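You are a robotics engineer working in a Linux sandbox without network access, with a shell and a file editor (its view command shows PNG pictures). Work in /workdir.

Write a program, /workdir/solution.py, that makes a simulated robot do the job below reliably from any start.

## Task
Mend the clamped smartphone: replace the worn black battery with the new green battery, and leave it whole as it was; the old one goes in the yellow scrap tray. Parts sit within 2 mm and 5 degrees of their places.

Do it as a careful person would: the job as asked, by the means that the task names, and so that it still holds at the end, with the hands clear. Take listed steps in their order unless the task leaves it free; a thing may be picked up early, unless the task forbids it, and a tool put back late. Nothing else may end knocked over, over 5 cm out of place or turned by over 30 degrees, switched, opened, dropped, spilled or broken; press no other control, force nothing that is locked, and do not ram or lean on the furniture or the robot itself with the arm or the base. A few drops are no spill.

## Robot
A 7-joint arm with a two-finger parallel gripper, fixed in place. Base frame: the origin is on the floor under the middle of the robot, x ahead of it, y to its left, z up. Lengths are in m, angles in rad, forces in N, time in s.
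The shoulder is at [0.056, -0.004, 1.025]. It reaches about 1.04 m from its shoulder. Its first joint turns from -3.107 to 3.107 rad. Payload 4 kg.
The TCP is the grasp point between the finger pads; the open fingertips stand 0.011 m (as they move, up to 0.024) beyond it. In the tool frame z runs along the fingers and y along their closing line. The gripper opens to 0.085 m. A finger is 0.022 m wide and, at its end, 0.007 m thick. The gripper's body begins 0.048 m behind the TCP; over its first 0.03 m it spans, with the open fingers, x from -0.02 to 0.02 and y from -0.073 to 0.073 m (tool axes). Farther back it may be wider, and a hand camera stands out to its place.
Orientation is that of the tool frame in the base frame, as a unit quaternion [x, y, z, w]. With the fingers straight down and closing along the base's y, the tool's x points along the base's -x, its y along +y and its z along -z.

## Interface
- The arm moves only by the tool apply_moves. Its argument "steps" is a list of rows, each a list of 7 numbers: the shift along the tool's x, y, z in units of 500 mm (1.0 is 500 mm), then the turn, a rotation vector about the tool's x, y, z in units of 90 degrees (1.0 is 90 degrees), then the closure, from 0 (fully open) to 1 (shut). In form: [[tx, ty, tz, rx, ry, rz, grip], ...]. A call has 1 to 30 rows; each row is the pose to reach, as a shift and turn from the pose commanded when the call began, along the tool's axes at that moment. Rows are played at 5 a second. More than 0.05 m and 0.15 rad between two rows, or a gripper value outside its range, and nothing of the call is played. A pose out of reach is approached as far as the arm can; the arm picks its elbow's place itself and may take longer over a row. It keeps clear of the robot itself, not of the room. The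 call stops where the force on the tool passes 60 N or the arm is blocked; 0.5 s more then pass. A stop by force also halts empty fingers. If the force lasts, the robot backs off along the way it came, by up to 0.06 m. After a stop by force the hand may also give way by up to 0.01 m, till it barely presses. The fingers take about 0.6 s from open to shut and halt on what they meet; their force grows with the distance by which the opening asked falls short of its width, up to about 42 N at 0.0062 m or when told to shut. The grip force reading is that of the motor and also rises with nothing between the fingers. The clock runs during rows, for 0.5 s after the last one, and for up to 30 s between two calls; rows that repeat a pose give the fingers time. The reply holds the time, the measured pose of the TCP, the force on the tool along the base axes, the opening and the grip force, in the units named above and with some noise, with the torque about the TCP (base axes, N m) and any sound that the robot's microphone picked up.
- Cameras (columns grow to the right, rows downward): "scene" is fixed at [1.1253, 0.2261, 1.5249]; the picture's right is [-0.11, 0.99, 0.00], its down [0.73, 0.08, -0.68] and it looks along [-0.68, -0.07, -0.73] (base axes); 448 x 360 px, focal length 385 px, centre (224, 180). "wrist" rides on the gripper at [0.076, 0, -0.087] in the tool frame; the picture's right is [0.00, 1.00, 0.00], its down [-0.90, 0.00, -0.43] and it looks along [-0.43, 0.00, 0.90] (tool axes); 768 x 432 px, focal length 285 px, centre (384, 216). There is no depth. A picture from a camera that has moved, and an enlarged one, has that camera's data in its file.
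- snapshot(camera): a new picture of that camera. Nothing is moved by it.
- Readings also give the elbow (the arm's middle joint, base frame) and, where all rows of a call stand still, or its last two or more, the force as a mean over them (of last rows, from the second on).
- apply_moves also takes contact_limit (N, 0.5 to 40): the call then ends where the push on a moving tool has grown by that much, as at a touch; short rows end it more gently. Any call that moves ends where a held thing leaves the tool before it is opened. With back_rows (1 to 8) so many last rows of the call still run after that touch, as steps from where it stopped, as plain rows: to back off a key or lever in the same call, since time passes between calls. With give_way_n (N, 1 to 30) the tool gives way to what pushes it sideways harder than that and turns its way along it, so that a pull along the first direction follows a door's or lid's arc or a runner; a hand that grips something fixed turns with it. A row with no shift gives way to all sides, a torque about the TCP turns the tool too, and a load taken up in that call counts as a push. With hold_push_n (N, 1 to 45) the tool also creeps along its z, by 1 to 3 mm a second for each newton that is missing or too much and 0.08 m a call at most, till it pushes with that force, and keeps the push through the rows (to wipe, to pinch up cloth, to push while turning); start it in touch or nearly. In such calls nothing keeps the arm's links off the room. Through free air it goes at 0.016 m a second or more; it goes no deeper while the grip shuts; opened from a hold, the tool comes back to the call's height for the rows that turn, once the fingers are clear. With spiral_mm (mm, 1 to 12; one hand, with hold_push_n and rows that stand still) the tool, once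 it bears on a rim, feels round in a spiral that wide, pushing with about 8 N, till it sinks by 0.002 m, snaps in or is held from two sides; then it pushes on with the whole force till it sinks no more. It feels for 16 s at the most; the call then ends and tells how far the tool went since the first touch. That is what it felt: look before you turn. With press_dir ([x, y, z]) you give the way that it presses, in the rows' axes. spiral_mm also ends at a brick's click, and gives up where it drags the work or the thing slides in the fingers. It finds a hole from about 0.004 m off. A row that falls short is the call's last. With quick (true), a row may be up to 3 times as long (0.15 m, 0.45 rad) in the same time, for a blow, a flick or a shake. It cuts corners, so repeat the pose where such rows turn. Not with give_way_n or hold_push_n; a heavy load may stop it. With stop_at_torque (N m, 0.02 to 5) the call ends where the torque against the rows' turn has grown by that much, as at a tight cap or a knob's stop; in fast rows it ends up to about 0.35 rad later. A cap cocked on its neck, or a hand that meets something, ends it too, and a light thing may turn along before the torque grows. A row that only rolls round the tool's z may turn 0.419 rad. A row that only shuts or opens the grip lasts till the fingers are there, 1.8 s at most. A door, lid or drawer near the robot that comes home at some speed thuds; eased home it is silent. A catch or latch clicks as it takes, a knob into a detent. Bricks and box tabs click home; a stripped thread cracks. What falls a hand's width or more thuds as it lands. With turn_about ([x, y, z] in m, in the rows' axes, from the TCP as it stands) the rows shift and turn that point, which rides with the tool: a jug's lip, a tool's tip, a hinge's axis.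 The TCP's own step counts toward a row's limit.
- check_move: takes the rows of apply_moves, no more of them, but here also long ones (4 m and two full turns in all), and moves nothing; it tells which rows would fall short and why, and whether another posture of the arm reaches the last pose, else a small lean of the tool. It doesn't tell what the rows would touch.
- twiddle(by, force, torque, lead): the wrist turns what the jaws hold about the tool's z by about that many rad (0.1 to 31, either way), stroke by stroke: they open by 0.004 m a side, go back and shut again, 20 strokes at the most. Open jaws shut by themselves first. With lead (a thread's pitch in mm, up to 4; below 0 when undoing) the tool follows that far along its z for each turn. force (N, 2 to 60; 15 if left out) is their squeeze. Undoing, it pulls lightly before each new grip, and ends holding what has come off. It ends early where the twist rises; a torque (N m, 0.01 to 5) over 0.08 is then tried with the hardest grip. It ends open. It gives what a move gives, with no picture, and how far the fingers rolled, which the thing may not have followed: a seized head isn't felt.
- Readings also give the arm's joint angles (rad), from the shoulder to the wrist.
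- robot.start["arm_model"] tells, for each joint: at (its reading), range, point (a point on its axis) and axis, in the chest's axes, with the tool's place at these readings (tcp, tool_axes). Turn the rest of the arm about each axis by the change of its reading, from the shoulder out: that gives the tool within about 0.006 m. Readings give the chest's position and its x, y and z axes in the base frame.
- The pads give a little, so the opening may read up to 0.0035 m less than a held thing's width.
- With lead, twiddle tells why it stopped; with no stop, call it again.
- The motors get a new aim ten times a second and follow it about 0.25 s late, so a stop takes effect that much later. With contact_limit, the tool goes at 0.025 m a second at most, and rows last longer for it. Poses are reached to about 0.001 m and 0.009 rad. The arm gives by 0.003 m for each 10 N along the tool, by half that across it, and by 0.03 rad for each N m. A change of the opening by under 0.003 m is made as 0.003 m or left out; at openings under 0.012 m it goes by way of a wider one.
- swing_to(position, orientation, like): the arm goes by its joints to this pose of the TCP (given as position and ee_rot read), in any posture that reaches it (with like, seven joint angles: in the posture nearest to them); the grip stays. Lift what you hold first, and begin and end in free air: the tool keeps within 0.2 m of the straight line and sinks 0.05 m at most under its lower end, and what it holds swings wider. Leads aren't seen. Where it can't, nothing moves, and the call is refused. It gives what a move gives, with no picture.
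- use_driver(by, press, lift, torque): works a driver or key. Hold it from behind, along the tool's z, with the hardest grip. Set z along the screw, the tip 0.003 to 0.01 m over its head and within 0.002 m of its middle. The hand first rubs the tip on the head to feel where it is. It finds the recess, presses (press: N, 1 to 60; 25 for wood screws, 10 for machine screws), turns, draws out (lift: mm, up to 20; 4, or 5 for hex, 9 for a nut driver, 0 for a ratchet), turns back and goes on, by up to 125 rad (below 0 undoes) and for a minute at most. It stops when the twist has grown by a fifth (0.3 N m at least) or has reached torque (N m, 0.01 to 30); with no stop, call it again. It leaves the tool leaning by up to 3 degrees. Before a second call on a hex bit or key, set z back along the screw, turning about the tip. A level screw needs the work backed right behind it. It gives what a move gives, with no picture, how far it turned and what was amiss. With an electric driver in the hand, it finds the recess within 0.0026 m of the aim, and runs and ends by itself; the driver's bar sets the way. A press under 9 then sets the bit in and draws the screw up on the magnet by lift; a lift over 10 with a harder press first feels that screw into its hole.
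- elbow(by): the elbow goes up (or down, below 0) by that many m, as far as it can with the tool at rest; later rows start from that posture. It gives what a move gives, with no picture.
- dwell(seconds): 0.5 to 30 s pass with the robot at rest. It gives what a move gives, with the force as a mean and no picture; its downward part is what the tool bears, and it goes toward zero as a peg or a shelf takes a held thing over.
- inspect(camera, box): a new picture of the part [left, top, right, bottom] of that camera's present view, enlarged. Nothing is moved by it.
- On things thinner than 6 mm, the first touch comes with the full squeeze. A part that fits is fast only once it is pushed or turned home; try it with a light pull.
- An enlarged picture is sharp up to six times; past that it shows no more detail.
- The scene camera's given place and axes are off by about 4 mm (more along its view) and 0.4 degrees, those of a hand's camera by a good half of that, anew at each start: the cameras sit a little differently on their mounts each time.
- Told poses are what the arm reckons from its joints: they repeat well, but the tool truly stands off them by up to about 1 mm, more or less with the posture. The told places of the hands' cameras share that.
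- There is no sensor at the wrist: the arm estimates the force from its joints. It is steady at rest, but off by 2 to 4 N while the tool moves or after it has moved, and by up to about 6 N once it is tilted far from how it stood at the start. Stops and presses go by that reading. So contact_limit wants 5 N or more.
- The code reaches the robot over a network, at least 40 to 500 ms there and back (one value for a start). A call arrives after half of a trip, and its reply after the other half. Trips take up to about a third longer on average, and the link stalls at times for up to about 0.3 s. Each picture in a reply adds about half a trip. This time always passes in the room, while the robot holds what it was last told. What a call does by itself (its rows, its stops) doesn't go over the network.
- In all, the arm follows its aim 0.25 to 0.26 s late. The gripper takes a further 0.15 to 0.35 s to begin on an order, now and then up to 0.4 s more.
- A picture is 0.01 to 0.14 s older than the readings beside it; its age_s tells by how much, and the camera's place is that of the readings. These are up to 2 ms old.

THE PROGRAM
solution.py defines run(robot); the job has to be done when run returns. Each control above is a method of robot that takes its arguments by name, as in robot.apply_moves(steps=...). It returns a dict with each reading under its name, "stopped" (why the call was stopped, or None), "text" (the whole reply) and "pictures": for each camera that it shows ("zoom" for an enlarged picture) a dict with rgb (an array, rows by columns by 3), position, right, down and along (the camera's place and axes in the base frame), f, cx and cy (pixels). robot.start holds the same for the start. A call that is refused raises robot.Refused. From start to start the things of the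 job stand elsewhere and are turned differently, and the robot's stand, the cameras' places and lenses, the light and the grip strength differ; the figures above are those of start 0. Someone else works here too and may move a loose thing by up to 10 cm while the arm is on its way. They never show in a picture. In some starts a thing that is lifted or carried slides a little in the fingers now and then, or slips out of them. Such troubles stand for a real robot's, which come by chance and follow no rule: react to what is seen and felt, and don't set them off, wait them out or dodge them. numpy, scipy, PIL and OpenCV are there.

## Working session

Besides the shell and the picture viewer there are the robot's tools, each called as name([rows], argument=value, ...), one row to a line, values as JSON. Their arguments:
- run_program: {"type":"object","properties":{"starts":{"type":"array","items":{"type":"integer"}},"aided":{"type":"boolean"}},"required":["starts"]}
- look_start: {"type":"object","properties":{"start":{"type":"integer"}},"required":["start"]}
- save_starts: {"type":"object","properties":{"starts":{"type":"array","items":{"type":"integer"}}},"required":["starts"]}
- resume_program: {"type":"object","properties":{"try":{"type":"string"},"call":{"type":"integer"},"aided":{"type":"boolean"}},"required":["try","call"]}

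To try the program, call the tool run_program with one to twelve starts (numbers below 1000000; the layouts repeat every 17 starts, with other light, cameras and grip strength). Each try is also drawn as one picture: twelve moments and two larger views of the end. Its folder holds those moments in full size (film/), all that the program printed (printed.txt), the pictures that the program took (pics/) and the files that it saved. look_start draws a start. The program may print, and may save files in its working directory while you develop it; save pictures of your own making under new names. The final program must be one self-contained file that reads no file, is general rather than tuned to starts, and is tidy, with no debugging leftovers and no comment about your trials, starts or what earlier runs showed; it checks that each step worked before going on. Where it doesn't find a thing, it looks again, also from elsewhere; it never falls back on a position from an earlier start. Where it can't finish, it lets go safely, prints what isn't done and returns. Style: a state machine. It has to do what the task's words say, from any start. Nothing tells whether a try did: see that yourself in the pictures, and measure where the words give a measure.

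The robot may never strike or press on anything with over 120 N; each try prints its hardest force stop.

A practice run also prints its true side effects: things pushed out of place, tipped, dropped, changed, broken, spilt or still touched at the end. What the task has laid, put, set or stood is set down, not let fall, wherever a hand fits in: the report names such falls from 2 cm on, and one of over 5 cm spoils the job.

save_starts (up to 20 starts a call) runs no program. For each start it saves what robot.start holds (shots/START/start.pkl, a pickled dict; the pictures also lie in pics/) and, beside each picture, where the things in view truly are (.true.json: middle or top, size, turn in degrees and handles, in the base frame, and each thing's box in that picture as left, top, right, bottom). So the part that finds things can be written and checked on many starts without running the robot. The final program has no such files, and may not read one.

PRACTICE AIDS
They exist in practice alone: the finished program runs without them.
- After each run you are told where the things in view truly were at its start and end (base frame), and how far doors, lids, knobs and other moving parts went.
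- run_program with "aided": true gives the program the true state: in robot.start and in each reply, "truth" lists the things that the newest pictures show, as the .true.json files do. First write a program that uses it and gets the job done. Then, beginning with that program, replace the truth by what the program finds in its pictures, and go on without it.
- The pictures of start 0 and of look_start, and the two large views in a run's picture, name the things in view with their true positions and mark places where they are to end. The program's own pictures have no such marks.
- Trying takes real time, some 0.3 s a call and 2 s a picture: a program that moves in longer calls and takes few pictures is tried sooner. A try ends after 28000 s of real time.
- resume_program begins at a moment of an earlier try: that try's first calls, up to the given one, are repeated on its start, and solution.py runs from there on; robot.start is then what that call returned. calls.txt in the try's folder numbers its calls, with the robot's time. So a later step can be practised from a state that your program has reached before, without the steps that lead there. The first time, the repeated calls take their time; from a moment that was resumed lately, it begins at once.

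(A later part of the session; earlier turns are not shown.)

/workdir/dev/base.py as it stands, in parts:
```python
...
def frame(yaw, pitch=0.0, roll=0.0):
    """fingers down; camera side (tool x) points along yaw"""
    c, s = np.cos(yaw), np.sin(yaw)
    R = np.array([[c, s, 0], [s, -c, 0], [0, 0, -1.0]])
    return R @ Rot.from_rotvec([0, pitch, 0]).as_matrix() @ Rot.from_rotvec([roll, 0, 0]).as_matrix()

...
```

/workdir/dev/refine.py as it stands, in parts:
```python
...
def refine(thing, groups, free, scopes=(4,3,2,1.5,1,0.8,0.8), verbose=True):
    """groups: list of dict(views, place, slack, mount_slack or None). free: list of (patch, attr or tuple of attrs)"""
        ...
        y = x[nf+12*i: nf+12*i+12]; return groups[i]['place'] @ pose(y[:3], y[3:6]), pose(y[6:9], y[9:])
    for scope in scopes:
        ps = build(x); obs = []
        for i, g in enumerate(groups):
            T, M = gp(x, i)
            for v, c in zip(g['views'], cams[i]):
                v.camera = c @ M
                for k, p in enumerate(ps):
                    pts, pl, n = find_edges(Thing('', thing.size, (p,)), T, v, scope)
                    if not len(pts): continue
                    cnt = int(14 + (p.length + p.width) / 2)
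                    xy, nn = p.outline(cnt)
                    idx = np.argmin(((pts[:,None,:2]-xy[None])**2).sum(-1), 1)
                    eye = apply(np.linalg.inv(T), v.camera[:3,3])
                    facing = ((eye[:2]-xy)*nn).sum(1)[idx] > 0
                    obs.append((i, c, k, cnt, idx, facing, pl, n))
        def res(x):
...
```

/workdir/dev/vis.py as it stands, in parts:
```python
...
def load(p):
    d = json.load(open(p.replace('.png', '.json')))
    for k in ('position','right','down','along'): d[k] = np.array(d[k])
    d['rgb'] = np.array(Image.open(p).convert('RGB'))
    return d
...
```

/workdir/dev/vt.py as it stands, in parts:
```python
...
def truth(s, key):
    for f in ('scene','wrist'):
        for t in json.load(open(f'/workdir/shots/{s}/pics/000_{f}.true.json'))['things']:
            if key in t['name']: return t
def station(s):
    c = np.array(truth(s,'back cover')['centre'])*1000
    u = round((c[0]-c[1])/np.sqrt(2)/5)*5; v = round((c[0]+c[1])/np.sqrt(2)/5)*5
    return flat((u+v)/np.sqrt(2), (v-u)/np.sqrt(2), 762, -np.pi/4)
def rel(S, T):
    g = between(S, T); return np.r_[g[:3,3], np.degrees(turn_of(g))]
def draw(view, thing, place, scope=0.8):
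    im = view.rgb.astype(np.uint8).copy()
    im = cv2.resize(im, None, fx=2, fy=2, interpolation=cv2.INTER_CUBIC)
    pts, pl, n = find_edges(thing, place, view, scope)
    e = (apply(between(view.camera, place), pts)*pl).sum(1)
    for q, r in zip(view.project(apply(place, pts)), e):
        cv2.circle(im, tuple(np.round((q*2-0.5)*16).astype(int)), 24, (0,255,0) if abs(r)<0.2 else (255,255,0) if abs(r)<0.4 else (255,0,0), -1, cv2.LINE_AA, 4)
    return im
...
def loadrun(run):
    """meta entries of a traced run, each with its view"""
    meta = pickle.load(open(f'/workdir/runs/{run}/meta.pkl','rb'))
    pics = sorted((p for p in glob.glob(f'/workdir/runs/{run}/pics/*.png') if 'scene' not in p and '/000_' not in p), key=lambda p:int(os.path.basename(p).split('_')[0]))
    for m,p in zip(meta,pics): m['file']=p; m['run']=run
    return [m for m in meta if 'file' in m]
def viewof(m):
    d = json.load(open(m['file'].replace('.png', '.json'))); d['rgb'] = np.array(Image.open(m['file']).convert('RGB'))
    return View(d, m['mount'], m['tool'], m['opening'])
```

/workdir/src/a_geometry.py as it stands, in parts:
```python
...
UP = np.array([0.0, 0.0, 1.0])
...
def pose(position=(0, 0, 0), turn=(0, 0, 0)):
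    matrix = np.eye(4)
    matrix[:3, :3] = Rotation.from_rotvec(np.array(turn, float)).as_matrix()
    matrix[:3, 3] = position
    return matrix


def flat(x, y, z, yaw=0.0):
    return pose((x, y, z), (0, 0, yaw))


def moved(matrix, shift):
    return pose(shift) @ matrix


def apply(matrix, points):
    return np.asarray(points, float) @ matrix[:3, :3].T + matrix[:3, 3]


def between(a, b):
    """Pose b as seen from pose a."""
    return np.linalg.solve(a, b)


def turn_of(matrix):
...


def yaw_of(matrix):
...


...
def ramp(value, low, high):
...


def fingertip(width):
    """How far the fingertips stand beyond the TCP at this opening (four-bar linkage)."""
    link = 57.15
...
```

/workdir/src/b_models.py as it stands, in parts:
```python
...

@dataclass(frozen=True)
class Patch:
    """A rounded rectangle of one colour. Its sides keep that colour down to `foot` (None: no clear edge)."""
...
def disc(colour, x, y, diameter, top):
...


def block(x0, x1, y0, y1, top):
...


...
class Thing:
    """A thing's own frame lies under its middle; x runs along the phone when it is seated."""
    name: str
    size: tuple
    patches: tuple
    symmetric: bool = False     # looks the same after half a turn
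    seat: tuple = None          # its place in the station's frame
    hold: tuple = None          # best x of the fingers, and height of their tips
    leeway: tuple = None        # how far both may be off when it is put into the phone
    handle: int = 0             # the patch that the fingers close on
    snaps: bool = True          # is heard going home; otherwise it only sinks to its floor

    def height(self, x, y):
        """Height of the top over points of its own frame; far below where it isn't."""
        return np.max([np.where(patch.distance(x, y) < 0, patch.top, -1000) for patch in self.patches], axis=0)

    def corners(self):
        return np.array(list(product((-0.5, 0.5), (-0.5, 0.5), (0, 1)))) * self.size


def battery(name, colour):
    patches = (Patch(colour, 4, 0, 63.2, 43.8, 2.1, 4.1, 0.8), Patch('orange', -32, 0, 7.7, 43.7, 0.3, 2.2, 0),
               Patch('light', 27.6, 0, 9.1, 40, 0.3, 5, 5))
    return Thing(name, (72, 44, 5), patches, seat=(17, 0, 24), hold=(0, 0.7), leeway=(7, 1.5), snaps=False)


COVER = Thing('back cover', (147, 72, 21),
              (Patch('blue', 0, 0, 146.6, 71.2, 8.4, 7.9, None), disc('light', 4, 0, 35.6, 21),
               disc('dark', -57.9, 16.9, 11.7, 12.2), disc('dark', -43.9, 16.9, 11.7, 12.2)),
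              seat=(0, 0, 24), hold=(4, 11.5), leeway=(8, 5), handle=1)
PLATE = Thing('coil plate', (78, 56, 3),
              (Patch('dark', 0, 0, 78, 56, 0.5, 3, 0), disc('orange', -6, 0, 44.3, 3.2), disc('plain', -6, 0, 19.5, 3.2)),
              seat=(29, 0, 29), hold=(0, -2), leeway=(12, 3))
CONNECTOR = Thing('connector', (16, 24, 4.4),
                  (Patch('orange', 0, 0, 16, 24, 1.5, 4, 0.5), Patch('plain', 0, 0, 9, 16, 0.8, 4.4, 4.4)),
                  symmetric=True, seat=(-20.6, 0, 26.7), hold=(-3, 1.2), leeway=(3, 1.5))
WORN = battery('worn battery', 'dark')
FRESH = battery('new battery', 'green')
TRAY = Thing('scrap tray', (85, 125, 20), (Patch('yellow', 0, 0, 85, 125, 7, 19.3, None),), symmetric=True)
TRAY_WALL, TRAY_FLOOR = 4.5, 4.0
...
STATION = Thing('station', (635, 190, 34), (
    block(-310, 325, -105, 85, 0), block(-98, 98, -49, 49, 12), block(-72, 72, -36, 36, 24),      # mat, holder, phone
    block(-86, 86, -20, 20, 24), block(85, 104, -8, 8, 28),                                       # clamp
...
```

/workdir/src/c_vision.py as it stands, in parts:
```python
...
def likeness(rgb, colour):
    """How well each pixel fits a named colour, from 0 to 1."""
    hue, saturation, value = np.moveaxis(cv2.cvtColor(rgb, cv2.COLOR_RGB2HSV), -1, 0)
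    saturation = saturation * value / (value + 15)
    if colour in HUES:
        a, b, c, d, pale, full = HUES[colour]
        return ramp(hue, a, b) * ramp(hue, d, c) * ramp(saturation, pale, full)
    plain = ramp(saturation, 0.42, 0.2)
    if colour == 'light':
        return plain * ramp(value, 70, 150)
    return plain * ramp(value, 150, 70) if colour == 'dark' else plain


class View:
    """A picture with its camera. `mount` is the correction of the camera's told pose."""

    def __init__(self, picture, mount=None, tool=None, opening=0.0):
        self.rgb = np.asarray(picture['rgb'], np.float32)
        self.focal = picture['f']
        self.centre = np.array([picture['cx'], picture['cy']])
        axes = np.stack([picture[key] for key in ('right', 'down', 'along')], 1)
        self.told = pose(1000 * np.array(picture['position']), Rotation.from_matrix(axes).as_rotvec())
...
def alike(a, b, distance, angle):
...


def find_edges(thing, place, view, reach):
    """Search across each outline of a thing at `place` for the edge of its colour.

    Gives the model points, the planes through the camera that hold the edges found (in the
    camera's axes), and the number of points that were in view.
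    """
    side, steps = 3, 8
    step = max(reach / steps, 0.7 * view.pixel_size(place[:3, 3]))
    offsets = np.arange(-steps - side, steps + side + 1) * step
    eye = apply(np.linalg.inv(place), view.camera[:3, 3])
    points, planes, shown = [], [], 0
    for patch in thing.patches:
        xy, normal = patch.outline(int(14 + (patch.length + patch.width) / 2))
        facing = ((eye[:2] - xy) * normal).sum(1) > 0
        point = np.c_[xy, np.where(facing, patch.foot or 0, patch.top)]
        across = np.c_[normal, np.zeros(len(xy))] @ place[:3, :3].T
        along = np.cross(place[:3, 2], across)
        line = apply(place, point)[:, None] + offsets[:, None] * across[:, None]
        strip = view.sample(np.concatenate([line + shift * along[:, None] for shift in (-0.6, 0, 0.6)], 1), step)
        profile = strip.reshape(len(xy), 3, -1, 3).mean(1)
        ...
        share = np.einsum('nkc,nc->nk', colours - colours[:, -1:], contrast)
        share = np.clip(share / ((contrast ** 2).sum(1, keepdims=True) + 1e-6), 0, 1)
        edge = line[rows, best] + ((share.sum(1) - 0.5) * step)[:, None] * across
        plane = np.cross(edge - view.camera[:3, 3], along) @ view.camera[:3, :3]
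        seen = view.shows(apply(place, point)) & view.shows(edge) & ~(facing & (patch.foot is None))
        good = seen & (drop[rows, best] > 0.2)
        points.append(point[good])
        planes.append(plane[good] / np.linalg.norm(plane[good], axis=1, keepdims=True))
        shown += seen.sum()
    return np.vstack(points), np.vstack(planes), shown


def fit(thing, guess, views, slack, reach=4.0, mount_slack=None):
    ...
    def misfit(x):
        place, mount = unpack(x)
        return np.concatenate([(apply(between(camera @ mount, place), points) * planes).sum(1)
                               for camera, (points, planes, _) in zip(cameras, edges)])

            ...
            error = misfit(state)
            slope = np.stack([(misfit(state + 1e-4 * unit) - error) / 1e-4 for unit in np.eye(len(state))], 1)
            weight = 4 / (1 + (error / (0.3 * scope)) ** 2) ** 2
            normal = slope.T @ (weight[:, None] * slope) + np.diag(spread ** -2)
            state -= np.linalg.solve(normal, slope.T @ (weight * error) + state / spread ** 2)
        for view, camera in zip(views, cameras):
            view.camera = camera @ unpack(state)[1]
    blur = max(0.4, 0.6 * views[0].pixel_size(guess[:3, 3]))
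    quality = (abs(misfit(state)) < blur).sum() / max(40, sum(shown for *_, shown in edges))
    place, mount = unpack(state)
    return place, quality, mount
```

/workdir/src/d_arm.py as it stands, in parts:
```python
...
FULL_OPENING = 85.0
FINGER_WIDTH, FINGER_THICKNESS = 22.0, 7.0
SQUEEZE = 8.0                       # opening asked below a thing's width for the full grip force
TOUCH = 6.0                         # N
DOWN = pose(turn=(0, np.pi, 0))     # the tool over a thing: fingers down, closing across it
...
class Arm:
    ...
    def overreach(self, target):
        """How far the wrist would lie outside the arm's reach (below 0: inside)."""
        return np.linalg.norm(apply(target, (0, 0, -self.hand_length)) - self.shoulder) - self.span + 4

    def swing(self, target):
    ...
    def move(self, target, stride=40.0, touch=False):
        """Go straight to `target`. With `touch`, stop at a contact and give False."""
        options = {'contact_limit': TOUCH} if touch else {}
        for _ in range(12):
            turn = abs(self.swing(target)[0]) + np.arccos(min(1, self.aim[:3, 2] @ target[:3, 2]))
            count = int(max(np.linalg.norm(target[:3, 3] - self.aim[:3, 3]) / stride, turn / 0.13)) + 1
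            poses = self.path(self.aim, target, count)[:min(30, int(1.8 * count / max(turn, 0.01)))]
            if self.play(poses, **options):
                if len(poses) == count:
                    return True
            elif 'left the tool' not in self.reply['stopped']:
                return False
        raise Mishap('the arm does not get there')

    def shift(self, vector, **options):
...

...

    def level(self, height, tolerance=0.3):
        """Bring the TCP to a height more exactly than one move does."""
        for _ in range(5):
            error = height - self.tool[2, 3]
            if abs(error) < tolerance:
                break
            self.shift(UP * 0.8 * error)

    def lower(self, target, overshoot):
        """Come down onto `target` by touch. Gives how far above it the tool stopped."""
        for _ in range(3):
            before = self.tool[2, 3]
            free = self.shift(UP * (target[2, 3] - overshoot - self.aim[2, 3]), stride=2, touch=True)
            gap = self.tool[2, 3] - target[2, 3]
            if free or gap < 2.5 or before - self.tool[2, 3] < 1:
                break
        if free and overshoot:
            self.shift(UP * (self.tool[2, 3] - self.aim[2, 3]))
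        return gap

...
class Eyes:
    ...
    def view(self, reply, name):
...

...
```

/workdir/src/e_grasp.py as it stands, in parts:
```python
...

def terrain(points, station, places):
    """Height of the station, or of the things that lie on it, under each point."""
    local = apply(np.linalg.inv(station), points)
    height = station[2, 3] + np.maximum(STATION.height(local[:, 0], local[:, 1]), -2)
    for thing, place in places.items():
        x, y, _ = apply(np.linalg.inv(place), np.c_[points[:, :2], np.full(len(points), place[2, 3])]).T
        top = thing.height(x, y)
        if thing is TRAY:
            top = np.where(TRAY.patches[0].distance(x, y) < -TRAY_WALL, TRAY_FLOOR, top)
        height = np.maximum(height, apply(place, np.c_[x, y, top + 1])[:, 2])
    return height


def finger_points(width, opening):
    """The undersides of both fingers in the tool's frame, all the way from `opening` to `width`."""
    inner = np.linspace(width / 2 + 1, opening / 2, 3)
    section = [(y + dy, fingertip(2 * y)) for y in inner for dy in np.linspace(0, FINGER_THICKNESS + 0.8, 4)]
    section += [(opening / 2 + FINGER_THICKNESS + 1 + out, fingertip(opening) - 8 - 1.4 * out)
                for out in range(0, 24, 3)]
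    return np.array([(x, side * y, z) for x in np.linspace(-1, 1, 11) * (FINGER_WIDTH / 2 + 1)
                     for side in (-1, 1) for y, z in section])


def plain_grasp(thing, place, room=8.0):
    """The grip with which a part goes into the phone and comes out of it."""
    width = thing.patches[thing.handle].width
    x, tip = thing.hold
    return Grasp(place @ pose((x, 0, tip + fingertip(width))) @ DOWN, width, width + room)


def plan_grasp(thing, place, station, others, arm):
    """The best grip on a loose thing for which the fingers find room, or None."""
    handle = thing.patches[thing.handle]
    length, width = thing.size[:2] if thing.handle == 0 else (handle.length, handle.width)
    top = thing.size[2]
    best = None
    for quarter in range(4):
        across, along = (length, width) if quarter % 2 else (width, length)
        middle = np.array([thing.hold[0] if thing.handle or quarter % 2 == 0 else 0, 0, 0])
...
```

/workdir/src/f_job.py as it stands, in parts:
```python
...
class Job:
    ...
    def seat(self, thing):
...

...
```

View /tmp/a.png

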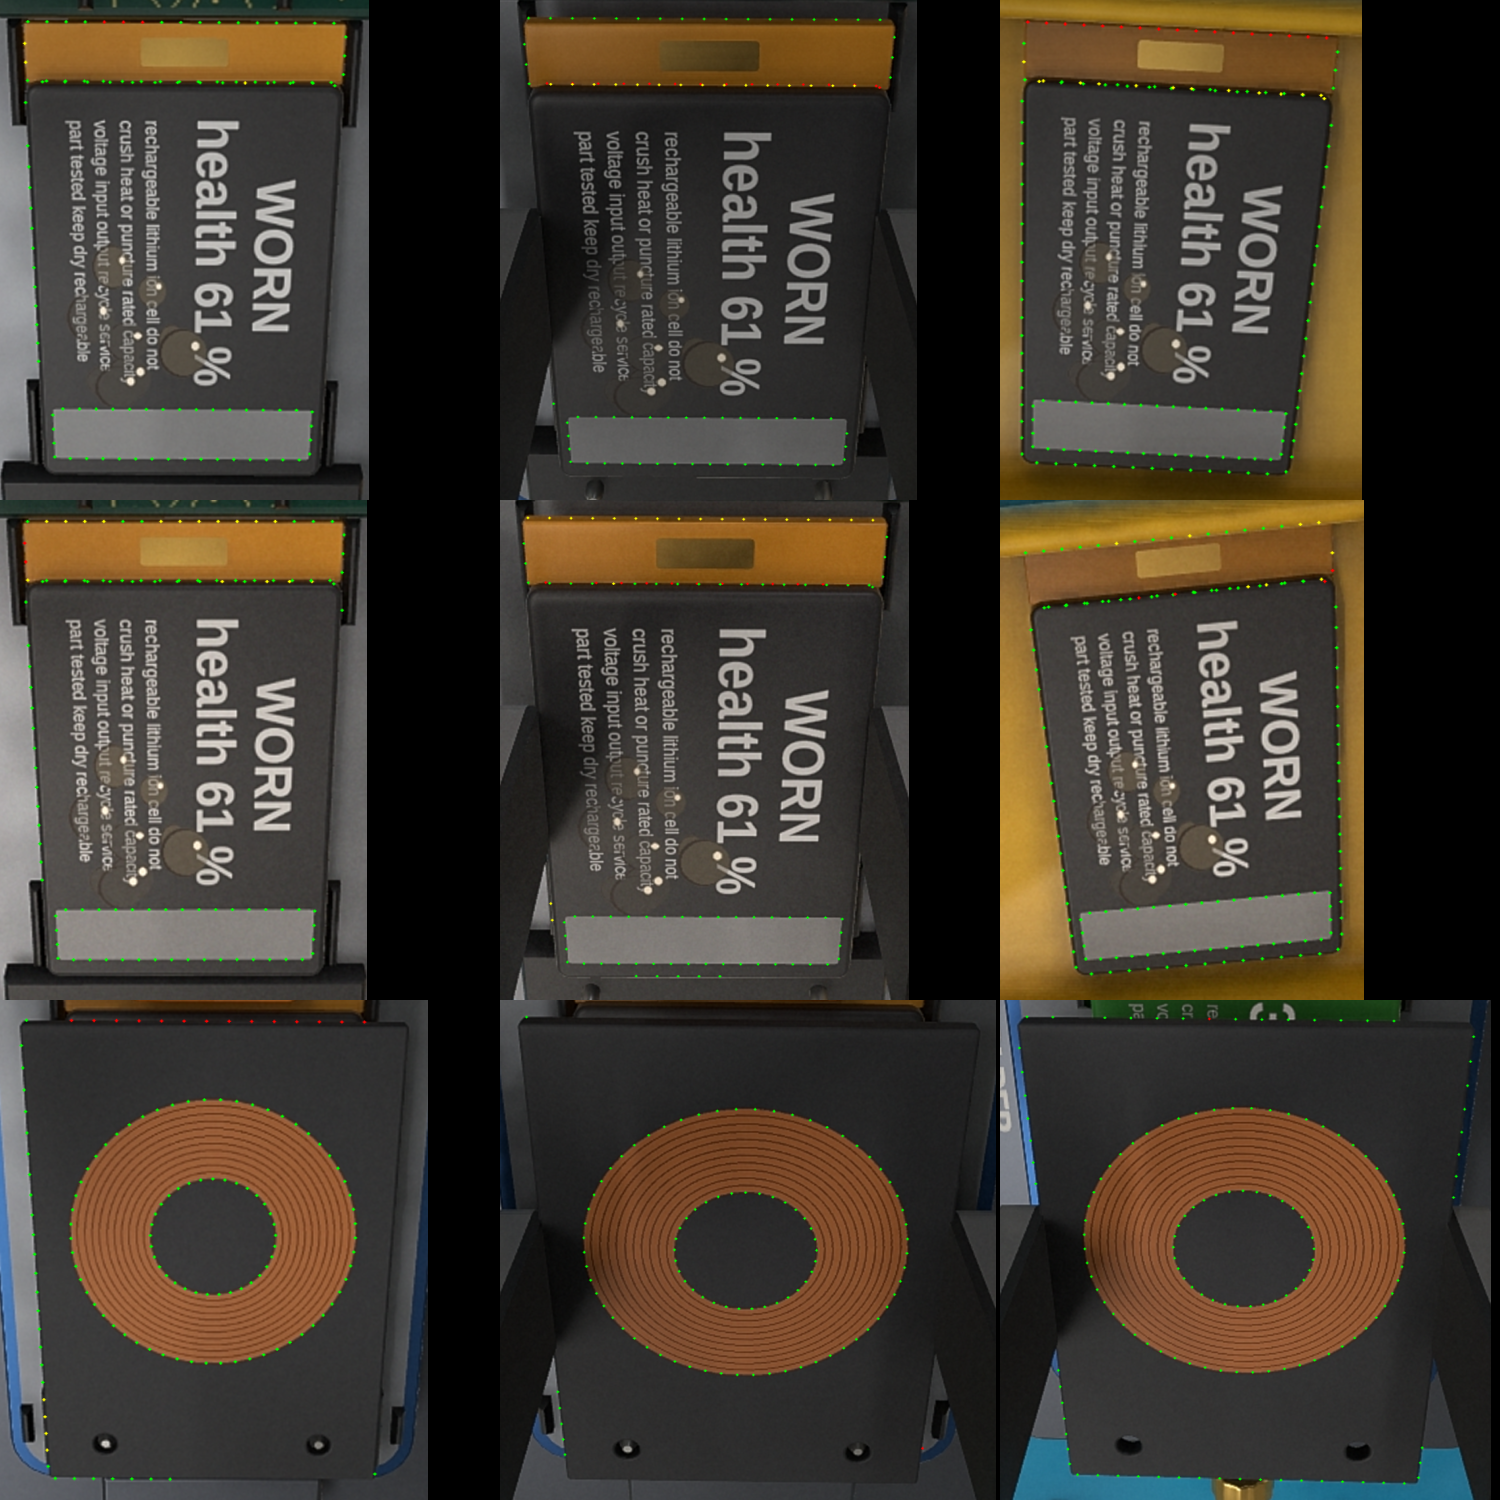

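```bash
cd /workdir && python - <<'EOF'
import re
p='src/c_vision.py'; s=open(p).read()
old=s[s.index("    plain = ramp(saturation, 0.42, 0.2)"):s.index("class View:")]
new='''    plain, bright = ramp(saturation, 0.42, 0.2), ramp(np.log(value + 1), 3.5, 5.4)
    return plain * {'light': bright, 'dark': 1 - bright, 'plain': 1}[colour]


'''
s=s.replace(old,new); open(p,'w').write(s)
EOF
cat > /tmp/r1.py <<'EOF'
exec(open('/workdir/dev/refine.py').read())
RUNS=['016_start0','017_start1','017_start7','017_start9','017_start15']
def groups(thing, name=None):
    G=[]
    for run in RUNS:
        ms=loadrun(run); i=0
        while i<len(ms):
            m=ms[i]
            if m.get('thing')==thing.name and m.get('place') is not None and m.get('ok',True):
                if m['kind']=='measure':
                    r=rel(m['station'],m['place']); P=m['place']; slack=(10,10,10,.3,.3,.3)
                    if max(abs(r[3:5]))<2:
                        for z in (0,7,4)+((thing.seat[2],) if thing is not CONNECTOR else ()):
                            if abs(r[2]-z)<1.2: P=m['station']@flat(r[0],r[1],z,np.radians(r[5])); slack=(10,10,.3,.003,.003,.3)
                    G.append(dict(views=[viewof(m),viewof(ms[i+1])],place=P,slack=slack,tag=(run,'meas'),S=m['station'])); i+=1
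                else: G.append(dict(views=[viewof(m)],place=m['place'],slack=(5,.7,1.0,.01,.03,.02),tag=(run,'held'),S=m['station']))
            i+=1
    return G
if __name__=='__main__':
    w=sys.argv[1]
    if w=='c':
        th=replace(CONNECTOR, patches=(replace(CONNECTOR.patches[0],foot=None),CONNECTOR.patches[1])); G=groups(CONNECTOR)[::2]
        free=[(0,'length'),(0,'width'),(0,'radius'),(0,'top'),(1,'x'),(1,'length'),(1,'width'),(1,'z'),(1,'radius')]
    if w=='p':
        th=PLATE; G=groups(th)[::2]; free=[(0,'length'),(0,'width'),(0,'top'),(0,'foot'),((1,2),'x'),(1,'dia'),(2,'dia'),((1,2),'z')]
    if w in 'fw':
        th=FRESH if w=='f' else WORN; G=groups(th); G=G[::max(1,len(G)//16)]
        free=[(0,'x'),(0,'length'),(0,'width'),(0,'top'),(0,'foot'),(1,'x'),(1,'length'),(1,'width'),(1,'top'),(1,'foot'),(2,'x'),(2,'length'),(2,'width'),(2,'z')]
    t=time.time(); new,out=refine(th,G,free,scopes=(1.5,1,0.8,0.8))
    for g,(T,M) in zip(G,out): print(g['tag'],rel(g['S'],T))
    print(time.time()-t)
EOF
(python /tmp/r1.py c > /tmp/c.txt; python /tmp/r1.py p > /tmp/p.txt) & (python /tmp/r1.py f > /tmp/f.txt;  python /tmp/r1.py w > /tmp/w.txt); wait; cat /tmp/{c,p,f,w}.txt
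```

```text
orange [ 0.    0.   16.01 23.97  1.76  3.89  0.  ] n 386 / 441 med|e| 0.043 in 0.72
plain [ 0.07  0.    8.99 16.03  1.4   4.26  4.26] n 728 / 728 med|e| 0.017 in 1.00
('016_start0', 'meas') [-21.25  -0.33  27.07  -0.59  -0.33  -0.23]
('016_start0', 'held') [-21.16  -0.42  32.98  -0.02  -0.18  -0.03]
('016_start0', 'meas') [-120.55    0.28    0.06   -0.      0.     -0.06]
('017_start1', 'held') [-20.88  -0.55  26.52   0.07  -0.68  -0.03]
('017_start1', 'held') [-120.04   -0.09   11.39    0.05   -0.12   -0.11]
('017_start1', 'meas') [-120.86   -0.1     0.06   -0.      0.     -0.09]
('017_start1', 'held') [-21.75  -0.11  39.92   0.14  -0.9    0.21]
('017_start7', 'meas') [-21.2   -0.24  26.93  -1.17   0.1   -0.56]
('017_start7', 'held') [-20.53  -0.1   31.54  -0.01  -0.18  -0.07]
('017_start7', 'meas') [-120.89   -0.5     0.11   -0.      0.01    0.03]
('017_start7', 'held') [-119.93   -0.02    5.34   -0.73    0.22   -0.01]
('017_start7', 'meas') [-20.65  -0.16  26.24  -0.49  -0.33  -1.3 ]
('017_start9', 'held') [-20.31   0.05  26.73   0.    -1.48  -0.05]
('017_start9', 'held') [-121.     -0.07   12.25    0.06   -0.33   -0.09]
('017_start15', 'meas') [-20.65  -0.03  26.53  -0.33  -0.68  -0.31]
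('017_start15', 'held') [-21.49   0.45  32.87   0.16  -0.77   0.01]
('017_start15', 'meas') [-120.59    1.42   -0.26   -0.01   -0.     -0.27]
('017_start15', 'held') [-120.8     1.32    7.19   -0.26   -0.26   -0.5 ]
('017_start15', 'meas') [-21.06  -0.23  26.76  -0.65  -0.37   0.03]
3.154265880584717
dark [ 0.    0.   77.81 55.79  0.5   3.04  0.69] n 1635 / 1992 med|e| 0.055 in 0.75
orange [-5.99  0.   44.06 44.06 22.03  3.48  3.48] n 1624 / 1624 med|e| 0.040 in 1.00
plain [-5.99  0.   19.44 19.44  9.72  3.48  3.48] n 924 / 924 med|e| 0.041 in 0.99
('016_start0', 'meas') [29.03 -0.54 29.49  0.02  0.01 -0.05]
('016_start0', 'held') [28.34 -0.87 39.77 -0.22  0.21  0.16]
('016_start0', 'meas') [-261.28  -35.24    6.49   -0.      0.02  -90.21]
('017_start1', 'held') [29.04 -0.46 28.88  0.2  -0.1   0.02]
('017_start1', 'held') [-261.95  -34.69   20.34    0.07    0.07  -89.87]
('017_start1', 'meas') [-261.67  -34.18    6.47    0.11   -0.03  -89.87]
('017_start1', 'held') [28.85 -0.97 41.1   0.35  0.04 -0.13]
('017_start7', 'meas') [29.25 -0.1  29.09 -0.02  0.   -0.11]
('017_start7', 'held') [29.17 -0.05 41.05 -0.    0.15 -0.05]
('017_start7', 'meas') [-262.74  -35.31    6.68   -0.19    0.1   -89.74]
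('017_start7', 'held') [-261.52  -34.96   13.16    0.97   -1.11  -89.7 ]
('017_start7', 'meas') [29.36 -0.28 28.92  0.03 -0.05 -0.31]
('017_start9', 'held') [29.35  0.02 28.87  0.03 -0.12  0.  ]
('017_start9', 'held') [-261.91  -34.13   19.17   -0.11   -0.06  -89.86]
('017_start15', 'meas') [29.38 -0.14 29.3   0.08 -0.08 -0.06]
('017_start15', 'held') [29.88  0.9  40.84  0.23 -0.13  0.03]
('017_start15', 'meas') [-261.44  -34.94    6.78    0.06    0.    -89.95]
('017_start15', 'held') [-261.82  -34.1    13.35   -1.19    1.04  -89.93]
('017_start15', 'meas') [29.08 -0.25 29.54  0.   -0.   -0.31]
5.129609823226929
green [ 3.99  0.   63.27 43.75  2.1   4.4   1.31] n 1770 / 1770 med|e| 0.065 in 0.95
orange [-31.89   0.     7.29  43.82   0.3    2.41  -1.21] n 1088 / 1120 med|e| 0.048 in 0.90
light [27.77  0.    9.11 40.03  0.3   4.86  4.86] n 1102 / 1102 med|e| 0.038 in 1.00
('016_start0', 'meas') [140.34  18.59   6.52  16.55   0.42  -2.38]
('016_start0', 'held') [17.36 -0.67 35.56  0.04 -0.95 -0.2 ]
('016_start0', 'meas') [17.49  0.06 24.35  0.05  0.02  0.01]
('016_start0', 'meas') [17.2  -0.1  24.24  0.03 -0.07  0.04]
('016_start0', 'meas') [17.56  0.05 23.9   0.03  0.01  0.05]
('016_start0', 'held') [18.36 -0.62 34.53 -0.37 -0.67 -0.4 ]
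('016_start0', 'meas') [166.88 -60.32   7.4    0.03   0.11   0.11]
('016_start0', 'held') [19.53  0.09 33.67 -0.26 -0.59 -0.34]
('016_start0', 'held') [168.47 -59.77  14.09  -0.32  -0.06  -0.17]
('016_start0', 'held') [17.14 -0.46 34.11 -0.26 -0.76 -0.2 ]
('016_start0', 'held') [20.61 -1.57 35.71 -0.19 -0.83  0.04]
('016_start0', 'meas') [17.66  0.15 24.02 -0.01 -0.15 -0.03]
('017_start1', 'held') [156.75 -18.15  11.06  -0.11  -0.15  -4.63]
('017_start1', 'held') [165.76  34.56  18.43   0.03   0.15   0.01]
('017_start7', 'meas') [149.1  -60.29   6.9   -0.05   0.     0.94]
('017_start9', 'meas') [150.14 -16.93  -0.08   0.01   0.05  13.89]
('017_start9', 'meas') [148.83 -16.84  -0.09   0.01   0.03  14.3 ]
('017_start9', 'meas') [149.05 -17.06  -0.48  -0.02  -0.    14.3 ]
('017_start15', 'held') [164.14 -58.23  12.98   0.68  -0.18   1.46]
5.511170864105225
dark [ 3.58  0.   63.6  43.72  2.1   4.52  4.35] n 1676 / 2019 med|e| 0.076 in 0.69
orange [-31.92   0.     7.71  43.86   0.3    2.72  -0.66] n 1290 / 1326 med|e| 0.077 in 0.88
light [27.68  0.    9.04 39.93  0.3   5.14  5.14] n 1268 / 1292 med|e| 0.035 in 0.94
('016_start0', 'meas') [17.11 -0.32 24.05  0.02 -0.04  0.03]
('016_start0', 'held') [17.29 -0.36 23.83  0.01 -0.27 -0.06]
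('016_start0', 'held') [17.25 -0.32 30.11  0.03 -0.27  0.03]
('016_start0', 'held') [261.33 -16.15  27.1    0.22  -0.91  -0.31]
('016_start0', 'meas') [260.72 -15.69   4.24   0.01   0.04  -0.37]
('017_start1', 'meas') [17.2  -0.18 24.02  0.   -0.15 -0.03]
('017_start1', 'held') [17.43 -0.45 28.75  0.23 -0.38  0.05]
('017_start1', 'held') [265.87   3.15  27.66  -0.04  -0.82  -2.79]
('017_start1', 'meas') [265.64   3.7    4.13   0.03   0.08  -3.17]
('017_start7', 'meas') [17.43 -0.12 23.92 -0.01 -0.   -0.03]
('017_start7', 'held') [17.37 -0.12 29.88  0.03  0.19 -0.08]
('017_start7', 'meas') [210.16  -0.03  14.91   2.27 -14.34 -15.76]
('017_start7', 'held') [210.48  -0.15  20.59   1.23 -14.38 -16.46]
('017_start7', 'held') [272.09 -19.34  27.56   0.18  -0.7   -2.54]
('017_start7', 'meas') [272.22 -19.21   3.91  -0.02   0.09  -2.62]
('017_start9', 'meas') [17.33 -0.21 24.24  0.03 -0.04 -0.01]
('017_start9', 'held') [17.35 -0.45 29.61  0.06  0.06 -0.01]
('017_start9', 'held') [261.73 -11.73  27.63  -0.15  -0.73  -2.69]
('017_start9', 'meas') [260.98 -11.59   3.5   -0.05   0.13  -3.21]
('017_start15', 'meas') [17.13 -0.1  24.16  0.01 -0.17 -0.05]
('017_start15', 'held') [17.21 -0.66 29.85  0.07 -0.27  0.11]
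('017_start15', 'held') [267.44 -22.42  27.5    0.13  -0.58   6.35]
('017_start15', 'meas') [267.78 -22.19   4.3    0.01   0.06   6.34]
6.0635085105896
```

```bash
cd /workdir && cat > /tmp/q.py <<'EOF'
exec(open('/workdir/dev/vt.py').read())
for s in range(17):
    S=station(s); st=pickle.load(open(f'/workdir/shots/{s}/start.pkl','rb'))
    pts=1000*np.array(st['arm_model']['point']); sh=pts[1]+1000*np.array(st['chest position'])
    shs=apply(np.linalg.inv(S),sh)
    def over(u,v,z): return np.linalg.norm(np.array([u,v,z+309.5])-shs)-735.2
    t=truth(s,'scrap tray'); tr=rel(S,flat(*(1000*np.array(t['centre'])),np.radians(t['yaw'])))
    b=rel(S,flat(*(1000*np.array(truth(s,'green')['centre'])),0))
    print(s,'shoulder',shs.round(),'tray',tr[[0,1,5]].round(),'over tray %.0f %.0f'%(over(tr[0],tr[1],26),over(tr[0],tr[1],63)),'bat %.0f'%over(b[0],b[1],22),'rib2 %.0f'%over(165,35,63),'plate rest %.0f'%over(-262,-35,63), 'j7 %.2f'%st['joint angles'][6])
EOF
python /tmp/q.py; cd runs/017_start15; awk '/== lay worn/,/== locate new/' trace.txt | grep -v "     fit" | cut -c1-170 | head -30
```

```text
== lay worn battery t=329.4 call=322
    mv (17.5 -0.1 62.5 | -0.0 0.0 0.3) e [ 0.1 -0.1 -0.3] F [-1 -1  0] w 44.0 gf 37
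    mv (267.2 -22.6 63.1 | 0.1 -0.3 6.5) e [-0.4 -0.3  0.2] F [-1  0  0] w 44.0 gf 37
    mv (267.4 -22.7 50.7 | -0.0 -0.3 6.5) e [-0.4 -0.6  1.1] F [-1  1  0] w 44.0 gf 37
      TRUE worn black battery (268.3 -22.0 27.0 | 0.0 0.0 5.9) tilt 0
  held True part (267.5 -22.4 27.7 | 0.1 -0.3 6.3) offset [-0.05 -0.25  0.61] [ 0.1  0.1 -0.2]
    mv (267.6 -22.4 49.3 | -0.1 -0.1 6.5) e [-0.1  0.  -0.3] F [0 0 0] w 44.0 gf 37
    mv (267.8 -21.4 26.6 | -0.1 -0.0 6.4) e [0.1 1.  0. ] F [-1 -1  2] w 44.0 gf 37 stopped in row 16: the force on the tool changed by as much as was ask
  lowered gap -0.34
    mv (267.5 -22.6 26.6 | -0.1 -0.0 6.4) e [-0.2 -0.2  0. ] F [-2  0  1] w 50.8 gf 0
    mv (267.6 -22.8 46.1 | -0.1 0.1 6.4) e [-0.1 -0.3 -0.4] F [0 0 0] w 50.8 gf 0
== locate worn battery t=341.6 call=330
    mv (266.6 -24.2 70.3 | 0.1 -0.2 6.4) e [0. 0. 0.] F [0 0 0] w 50.8 gf 0 out of reach, approached as far as the arm can: row 2 (row 2: joint 4 
!! MISHAP a place is out of reach
== recover worn battery t=343.0 call=331
    mv (265.4 -26.7 99.5 | 0.5 -0.5 6.4) e [-1.3 -2.5 -0.8] F [-1  0  0] w 50.8 gf 0
== locate worn battery t=344.9 call=332
    mv (268.4 -72.4 95.4 | -0.0 -0.3 0.3) e [ 0.5 -0.2  0.3] F [ 0  0 -1] w 84.8 gf 0
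      TRUE worn black battery (268.3 -22.0 4.0 | 0.0 0.0 5.9) tilt 0
    mv (259.0 -42.1 95.4 | 0.1 0.3 0.3) e [-0.3 -0.1  0.4] F [0 0 0] w 84.8 gf 0
  measured scrap tray (268.0 -22.4 -0.0 | -0.0 -0.0 6.4)
    mv (268.4 -71.4 94.7 | 0.4 0.3 0.3) e [ 0.5 -0.3 -0.3] F [-1  0  1] w 84.8 gf 0
    mv (259.7 -40.9 95.2 | 0.1 0.1 0.3) e [0.1 0.2 0.2] F [-1  0  0] w 84.8 gf 0
  measured worn battery (267.9 -22.2 4.8 | 0.3 1.5 6.6)
== advance worn battery t=349.5 call=340
== locate new battery t=349.5 call=340Traceback (most recent call last):
  File "/tmp/q.py", line 7, in <module>
    t=truth(s,'scrap tray'); tr=rel(S,flat(*(1000*np.array(t['centre'])),np.radians(t['yaw'])))
                                                           ~^^^^^^^^^^
KeyError: 'centre'
```

```bash
cd /workdir && sed -i "s/if key in t\['name'\]: return t/if key in t['name'] and 'centre' in t: return t/" dev/vt.py && python /tmp/q.py
```

```text
0 shoulder [  32. -548.  263.] tray [261. -16.   0.] over tray -151 -146 bat -155 rib2 -127 plate rest -134 j7 2.70Traceback (most recent call last):
  File "/tmp/q.py", line 7, in <module>
    t=truth(s,'scrap tray'); tr=rel(S,flat(*(1000*np.array(t['centre'])),np.radians(t['yaw'])))
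                                                           ~^^^^^^^^^^
TypeError: 'NoneType' object is not subscriptable
```

```bash
cd /workdir && sed -i "s/t=truth(s,'scrap tray'); tr=.*/t=truth(s,'scrap tray'); tr=np.array([268,-15,0,0,0,0.]) if t is None else rel(S,flat(*(1000*np.array(t['centre'])),np.radians(t['yaw'])))/" /tmp/q.py && python /tmp/q.py
```

```text
0 shoulder [  32. -548.  263.] tray [261. -16.   0.] over tray -151 -146 bat -155 rib2 -127 plate rest -134 j7 2.70
1 shoulder [ -13. -590.  263.] tray [268. -15.   0.] over tray -91 -86 bat -131 rib2 -76 plate rest -117 j7 1.78
2 shoulder [ -15. -647.  263.] tray [277. -10.   0.] over tray -31 -26 bat -25 rib2 -21 plate rest -66 j7 2.40
3 shoulder [ 137. -546.  263.] tray [274.   2.  -2.] over tray -166 -160 bat -204 rib2 -144 plate rest -78 j7 2.45
4 shoulder [  88. -541.  263.] tray [274. -19.  -1.] over tray -176 -170 bat -211 rib2 -144 plate rest -110 j7 2.06
5 shoulder [ -13. -596.  263.] tray [268. -15.   0.] over tray -86 -81 bat -154 rib2 -71 plate rest -112 j7 -2.81
6 shoulder [ -62. -643.  263.] tray [268. -15.   0.] over tray -22 -18 bat -68 rib2 -12 plate rest -86 j7 2.34
7 shoulder [  87. -590.  263.] tray [268. -15.   0.] over tray -128 -123 bat -198 rib2 -96 plate rest -71 j7 1.84
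8 shoulder [ -63. -590.  263.] tray [268. -15.   0.] over tray -68 -63 bat -123 rib2 -61 plate rest -135 j7 1.93
9 shoulder [ -12. -544.  263.] tray [261. -12.  -3.] over tray -133 -127 bat -179 rib2 -120 plate rest -158 j7 2.42
10 shoulder [  36. -589.  263.] tray [268. -15.   0.] over tray -112 -107 bat -159 rib2 -89 plate rest -97 j7 1.52
11 shoulder [  38. -542.  263.] tray [268. -15.   0.] over tray -155 -150 bat -196 rib2 -134 plate rest -136 j7 2.26
12 shoulder [ -66. -598.  263.] tray [273. -23.   1.] over tray -64 -59 bat -84 rib2 -53 plate rest -129 j7 2.45
13 shoulder [  36. -589.  263.] tray [268. -15.   0.] over tray -112 -107 bat -187 rib2 -89 plate rest -96 j7 1.59
14 shoulder [ -62. -592.  263.] tray [268. -15.   0.] over tray -66 -61 bat -159 rib2 -59 plate rest -133 j7 2.29
15 shoulder [ -12. -691.  263.] tray [268. -15.   0.] over tray -0 5 bat -45 rib2 20 plate rest -25 j7 1.96
16 shoulder [  87. -591.  263.] tray [268. -15.   0.] over tray -128 -122 bat -200 rib2 -95 plate rest -70 j7 1.92
```

```bash
cd /workdir && python - <<'EOF'
def sub(p, old, new):
    s=open(p).read(); assert s.count(old)==1, (p, old, s.count(old)); open(p,'w').write(s.replace(old,new))
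def cut(p, a, b, new):
    s=open(p).read(); i=s.index(a); j=s.index(b,i) if b else len(s); open(p,'w').write(s[:i]+new+s[j:])
B='src/b_models.py'; C='src/c_vision.py'; D='src/d_arm.py'; E='src/e_grasp.py'
sub(B,"    snaps: bool = True ","    ways: tuple = (0, 1, 2, 3)  # quarter turns of the hand with which it can be gripped\n    snaps: bool = True ")
cut(B,"def battery(","WORN = ",'''def battery(name, colour):
    patches = (Patch(colour, 4, 0, 63.3, 43.75, 2.1, 4.4, 1.3), Patch('orange', -32, 0, 7.7, 43.8, 0.3, 2.5, 0),
               Patch('light', 27.7, 0, 9.1, 40, 0.3, 5, 5))
    return Thing(name, (72, 44, 5), patches, seat=(17, 0, 24), hold=(0, 0.7), leeway=(7, 1.5),
                 ways=(0, 2), snaps=False)


COVER = Thing('back cover', (147, 72, 21),
              (Patch('blue', 0, 0, 146.6, 71.2, 8.4, 7.9, None), disc('light', 4, 0, 35.6, 21),
               disc('dark', -57.9, 16.9, 11.7, 12.2), disc('dark', -43.9, 16.9, 11.7, 12.2)),
              seat=(0, 0, 24), hold=(4, 11.5), leeway=(8, 5), handle=1)
PLATE = Thing('coil plate', (78, 56, 3),
              (Patch('dark', 0, 0, 77.8, 55.8, 0.5, 3, 0.6), disc('orange', -6, 0, 44.05, 3.5),
               disc('plain', -6, 0, 19.45, 3.5)),
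              seat=(29, 0, 29), hold=(0, -2), leeway=(12, 3))
CONNECTOR = Thing('connector', (16, 24, 4.4),
                  (Patch('orange', 0, 0, 16, 24, 1.8, 3.9, None), Patch('plain', 0, 0, 9, 16, 1.4, 4.25, 4.25)),
                  symmetric=True, seat=(-20.8, 0, 26.7), hold=(-3, 1.2), leeway=(3, 1.5))
''')
sub(B,"block(-98, 98, -49, 49, 12)","block(-99, 99, -50, 50, 12)")
# vision: every patch counts alike
cut(C,"    Gives the model points, the planes",'    side, steps','''    Gives the model points, the planes through the camera that hold the edges found (in the
    camera's axes), each point's share of its outline, and the number of outlines in view.
    """
''')
sub(C,"    points, planes, shown = [], [], 0\n","    points, planes, shares, shown = [], [], [], 0\n")
sub(C,"""        shown += seen.sum()
    return np.vstack(points), np.vstack(planes), shown""","""        shares.append(np.full(good.sum(), 1 / max(seen.sum(), len(xy) / 3)))
        shown += min(1, 3 * seen.mean())
    return np.vstack(points), np.vstack(planes), np.concatenate(shares), shown""")
sub(C,"(points, planes, _) in zip","(points, planes, *_) in zip")
sub(C,"""    quality = (abs(misfit(state)) < blur).sum() / max(40, sum(shown for *_, shown in edges))
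""","""    matched = np.concatenate([shares for _, _, shares, _ in edges])[abs(misfit(state)) < blur].sum()
    quality = matched / max(0.8 * len(thing.patches), sum(shown for *_, shown in edges))
""")
# arm
sub(D,"FINGER_WIDTH, FINGER_THICKNESS = 22.0, 7.0\n","")
sub(D,'''- self.span + 4
''','''- self.span + 10

    def leaned(self, target):
        """`target`, leaned outward about the TCP as far as is needed to reach it."""
        axis = np.cross(target[:3, 3] - self.shoulder, UP)
        for _ in range(40):
            if self.overreach(target) < 0:
                break
            target = target @ pose(turn=0.01 * axis / np.linalg.norm(axis) @ target[:3, :3])
        return target
''')
sub(D,"""        options = {'contact_limit': TOUCH} if touch else {}
""","""        options = {'contact_limit': TOUCH} if touch else {}
        target = self.leaned(target)
""")
cut(D,"    def level(","    def lower(",'''    def level(self, height):
        """Bring the TCP to a height more exactly than one move does, unless something bears it up."""
        for _ in range(5):
            error = height - self.tool[2, 3]
            borne = self.tool[2, 3] - self.aim[2, 3]
            if borne > 1.8:
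                self.shift(UP * borne)
            if borne > 1.8 or abs(error) < 0.3:
                break
            self.shift(UP * 0.8 * error)

''')
cut(E,"@dataclass\nclass Grasp","def terrain",'''# A finger's underside from its pad outward: distance from the pad's face, height over the tip, half width.
FINGER = ((0, 0, 12), (2.6, 0, 12), (5.2, 0, 12), (7.8, 0, 12), (10.4, 5.4, 12), (13, 5.4, 12), (14.5, 8.5, 12),
          (16, 11, 12), (18.5, 19, 14), (21, 24, 14), (24, 29, 14), (27, 33, 14), (30, 38, 14))


@dataclass
class Grasp:
    tool: np.ndarray
    width: float
    opening: float
    score: float = 0.0


''')
cut(E,"def finger_points","def plain_grasp",'''def finger_points(*openings):
    """The undersides of both fingers at these openings, in the tool's frame."""
    return np.array([(x * half, side * (opening / 2 + out), fingertip(opening) - height)
                     for opening, (out, height, half) in product(openings, FINGER)
                     for x, side in product(np.linspace(-1, 1, 11), (-1, 1))])


''')
cut(E,"def plan_grasp",None,'''def plan_grasp(thing, place, ground, arm, failed=()):
    """The best grip on a loose thing for which the fingers find room over `ground`, or None."""
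    handle = thing.patches[thing.handle]
    length, width = thing.size[:2] if thing.handle == 0 else (handle.length, handle.width)
    top = thing.size[2]
    depth = top - thing.hold[1]
    best = None
    for quarter, room in product(thing.ways, (8, 5.5, 3.5)):
        across, along = (length, width) if quarter % 2 else (width, length)
        if across + room > FULL_OPENING - 1:
            continue
        fingers = finger_points(across + 2, across + 1 + room / 2, across + room)
        base = place @ flat(thing.hold[0] if thing.handle or quarter == 0 else 0, 0, 0, quarter * np.pi / 2)
        upright = flat(*base[:3, 3], yaw_of(base))
        slope = turn_of(between(upright, base))[0]
        skews = [skew for skew in (0, 0.05, 0.1, 0.2) if skew < abs(slope) - 0.03] + [abs(slope)]
        sideways = max(along / 2 - 7, 0) if thing.handle == 0 else 0
        for offset, skew in product(np.unique(np.linspace(-sideways, sideways, 21)), skews):
            tool = upright @ pose(turn=(slope - np.sign(slope) * skew, 0, 0)) @ DOWN
            tool[:3, 3] = apply(base, (offset, 0, top / 2))
            edges = apply(between(tool, base), [(offset, side * across / 2, top) for side in (-1, 1)])[:, 2]
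            tool = tool @ pose((0, 0, edges.max() + depth - fingertip(across)))
            points = apply(tool, fingers)
            lift = max(0, (ground(points) + 0.6 - points[:, 2]).max() / abs(tool[2, 2]))
            tool = tool @ pose((0, 0, -lift))
            overlap = depth - lift
            score = (min(overlap, 3.6) + 0.1 * room - 0.03 * abs(offset) - (0, 0.9, 1.2, 0.9)[quarter]
                     - 3 * skew - (1.2 if skew > 0.11 else 0))
            tries = sum(alike(tool, other, 12, 0.4) for other in failed)
            score -= 1.5 * tries
            if overlap > 0.55 * top * (thing.handle == 0) + 0.3 and overlap > 2 and tries < 2 and arm.reaches(tool):
                if best is None or score > best.score:
                    best = Grasp(tool, across, across + room, score)
    return best


def plan_push(thing, place, ground, arm):
    """A push with shut fingers that takes a hemmed-in thing to where it can be gripped.

    Gives the tool's pose at its beginning and its way, or None.
    """
    fingers = finger_points(0)
    under = np.array(list(product(*[np.linspace(-0.46, 0.46, 20)] * 2, [0]))) * thing.size
    best, best_score = None, -np.inf
    for quarter, distance in product(range(4), (12, 20, 30, 45)):
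        heading = yaw_of(place) + quarter * np.pi / 2
        ahead = np.array([np.cos(heading), np.sin(heading), 0])
        edge = apply(place @ flat(0, 0, 0, quarter * np.pi / 2), (-thing.size[quarter % 2] / 2, 0, 0))
        tool = flat(*(edge - 13 * ahead + UP * fingertip(0)), heading + np.pi * (quarter // 2)) @ DOWN
        way = ahead * (distance + 2)
        swept = np.vstack([apply(tool, fingers) + share * way for share in np.linspace(0, 1, 4)])
        rise = max(0.5, (ground(swept) + 0.7 - swept[:, 2]).max())
        load = apply(place, under) + ahead * distance
        if rise > 1.5 or (ground(load) > load[:, 2] + 1.5).any() or not arm.reaches(tool):
            continue
        grasp = plan_grasp(thing, moved(place, ahead * distance), ground, arm)
        score = (grasp.score if grasp else -5) - 0.02 * distance
        if score > best_score:
            best, best_score = (moved(tool, UP * rise), way), score
    return best
''')
sub(E,"if overlap > 0.55 * top * (thing.handle == 0) + 0.3 and overlap > 2 and tries < 2 and arm.reaches(tool):\n                if best is None or score > best.score:\n                    best","if overlap > min(2.7, top - 1) and tries < 2 and (best is None or score > best.score) and arm.reaches(tool):\n                best")
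EOF
sed -i 's/pts, pl, n = find_edges(thing, place, view, scope)/pts, pl, _, n = find_edges(thing, place, view, scope)/' dev/vt.py
sed -i 's/pts, pl, n = find_edges(Thing/pts, pl, _, n = find_edges(Thing/' dev/refine.py
cat > /tmp/pl.py <<'EOF'
exec(open('/workdir/dev/vt.py').read()); exec(open('/workdir/src/d_arm.py').read()); exec(open('/workdir/src/e_grasp.py').read())
class A:
    def reaches(self,t): return True
S=np.eye(4); ground=lambda p: terrain(p,S,{TRAY:flat(262,-12,0)})
def test(tag,P):
    t=time.time(); g=plan_grasp(FRESH,P,ground,A())
    if g: print(tag, 'off',between(P,g.tool)[:3,3],'roll %.1f'%np.degrees(turn_of(between(P,g.tool@DOWN)))[0],'yaw %.0f'%np.degrees(turn_of(between(P,g.tool@DOWN)))[2],'open',g.opening,'score %.2f'%g.score,'%.1fs'%(time.time()-t))
    else:
        p=plan_push(FRESH,P,ground,A()); print(tag,'PUSH',p and (p[0][:3,3],p[1]),'%.1fs'%(time.time()-t))
def P(u,v,z,yaw,roll=0,pitch=0): return flat(u,v,z,np.radians(yaw))@pose(turn=np.radians((roll,pitch,0)))
for tag,p in dict(s0=P(140.3,18.6,6.5,-2.4,16.5),s1=P(165,-17.1,4.1,-14,-9.2),s4=P(178.6,-29.2,4.5,0,-11),s5=P(140,-39,5.5,-1,-14),s6=P(141,-11,0,-13),s8=P(142.4,-17.7,0,1),s9=P(150.2,-16.9,0,14),s10=P(153.3,-29,4.2,-3,-10),s11=P(144.9,-18.6,0,-4),s12=P(165.8,7,4.5,-18,9),s15=P(152.8,-24.4,3.5,-9,-8),s14=P(134.7,-55,7,-4),k1=P(164.5,-16,0,-10),k2=P(160.5,-19.2,0,-4.6),k3=P(165,-21,0,0),k4=P(165,-12,0,0),k5=P(178,-21,0,0),k6=P(152,-21.5,0,0)).items(): test(tag,p)
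EOF
python /tmp/pl.py
```

```text
s0 off [ 0.    1.87 21.1 ] roll -5.7 yaw 0 open 52 score 3.70 0.5s
s1 off [20.3   0.   22.73] roll 0.0 yaw 0 open 52 score 3.79 0.4s
s4 off [ 0.   -0.96 21.74] roll 2.9 yaw -0 open 52 score 4.25 0.4s
s5 off [-0.   -1.83 20.77] roll 5.7 yaw -0 open 52 score 4.04 0.5s
s6 PUSH None 0.1s
s8 off [-20.3    0.    22.31] roll -0.0 yaw -0 open 52 score 3.79 0.1s
s9 PUSH (array([197.74,  -5.05,  24.69]), array([-13.58,  -3.39,   0.  ])) 0.2s
s10 off [-0.    0.   23.06] roll 0.0 yaw -0 open 52 score 4.35 0.4s
s11 off [-20.3    0.    22.39] roll 0.0 yaw 0 open 52 score 3.79 0.1s
s12 off [ 0.    0.   22.31] roll 0.0 yaw 0 open 52 score 4.40 0.4s
s15 off [ 0.    0.   22.68] roll 0.0 yaw 0 open 52 score 4.40 0.4s
s14 off [ 0.    0.   22.31] roll 0.0 yaw 0 open 52 score 4.40 0.1s
k1 PUSH (array([116.24,  -7.49,  24.69]), array([13.79, -2.43,  0.  ])) 0.2s
k2 PUSH None 0.1s
k3 PUSH None 0.1s
k4 off [ 0.    0.   23.48] roll 0.0 yaw 0 open 47.5 score 3.47 0.1s
k5 off [29.    0.   23.18] roll 0.0 yaw 0 open 52 score 3.35 0.1s
k6 off [-29.     0.    22.31] roll 0.0 yaw 0 open 52 score 3.53 0.1s
```

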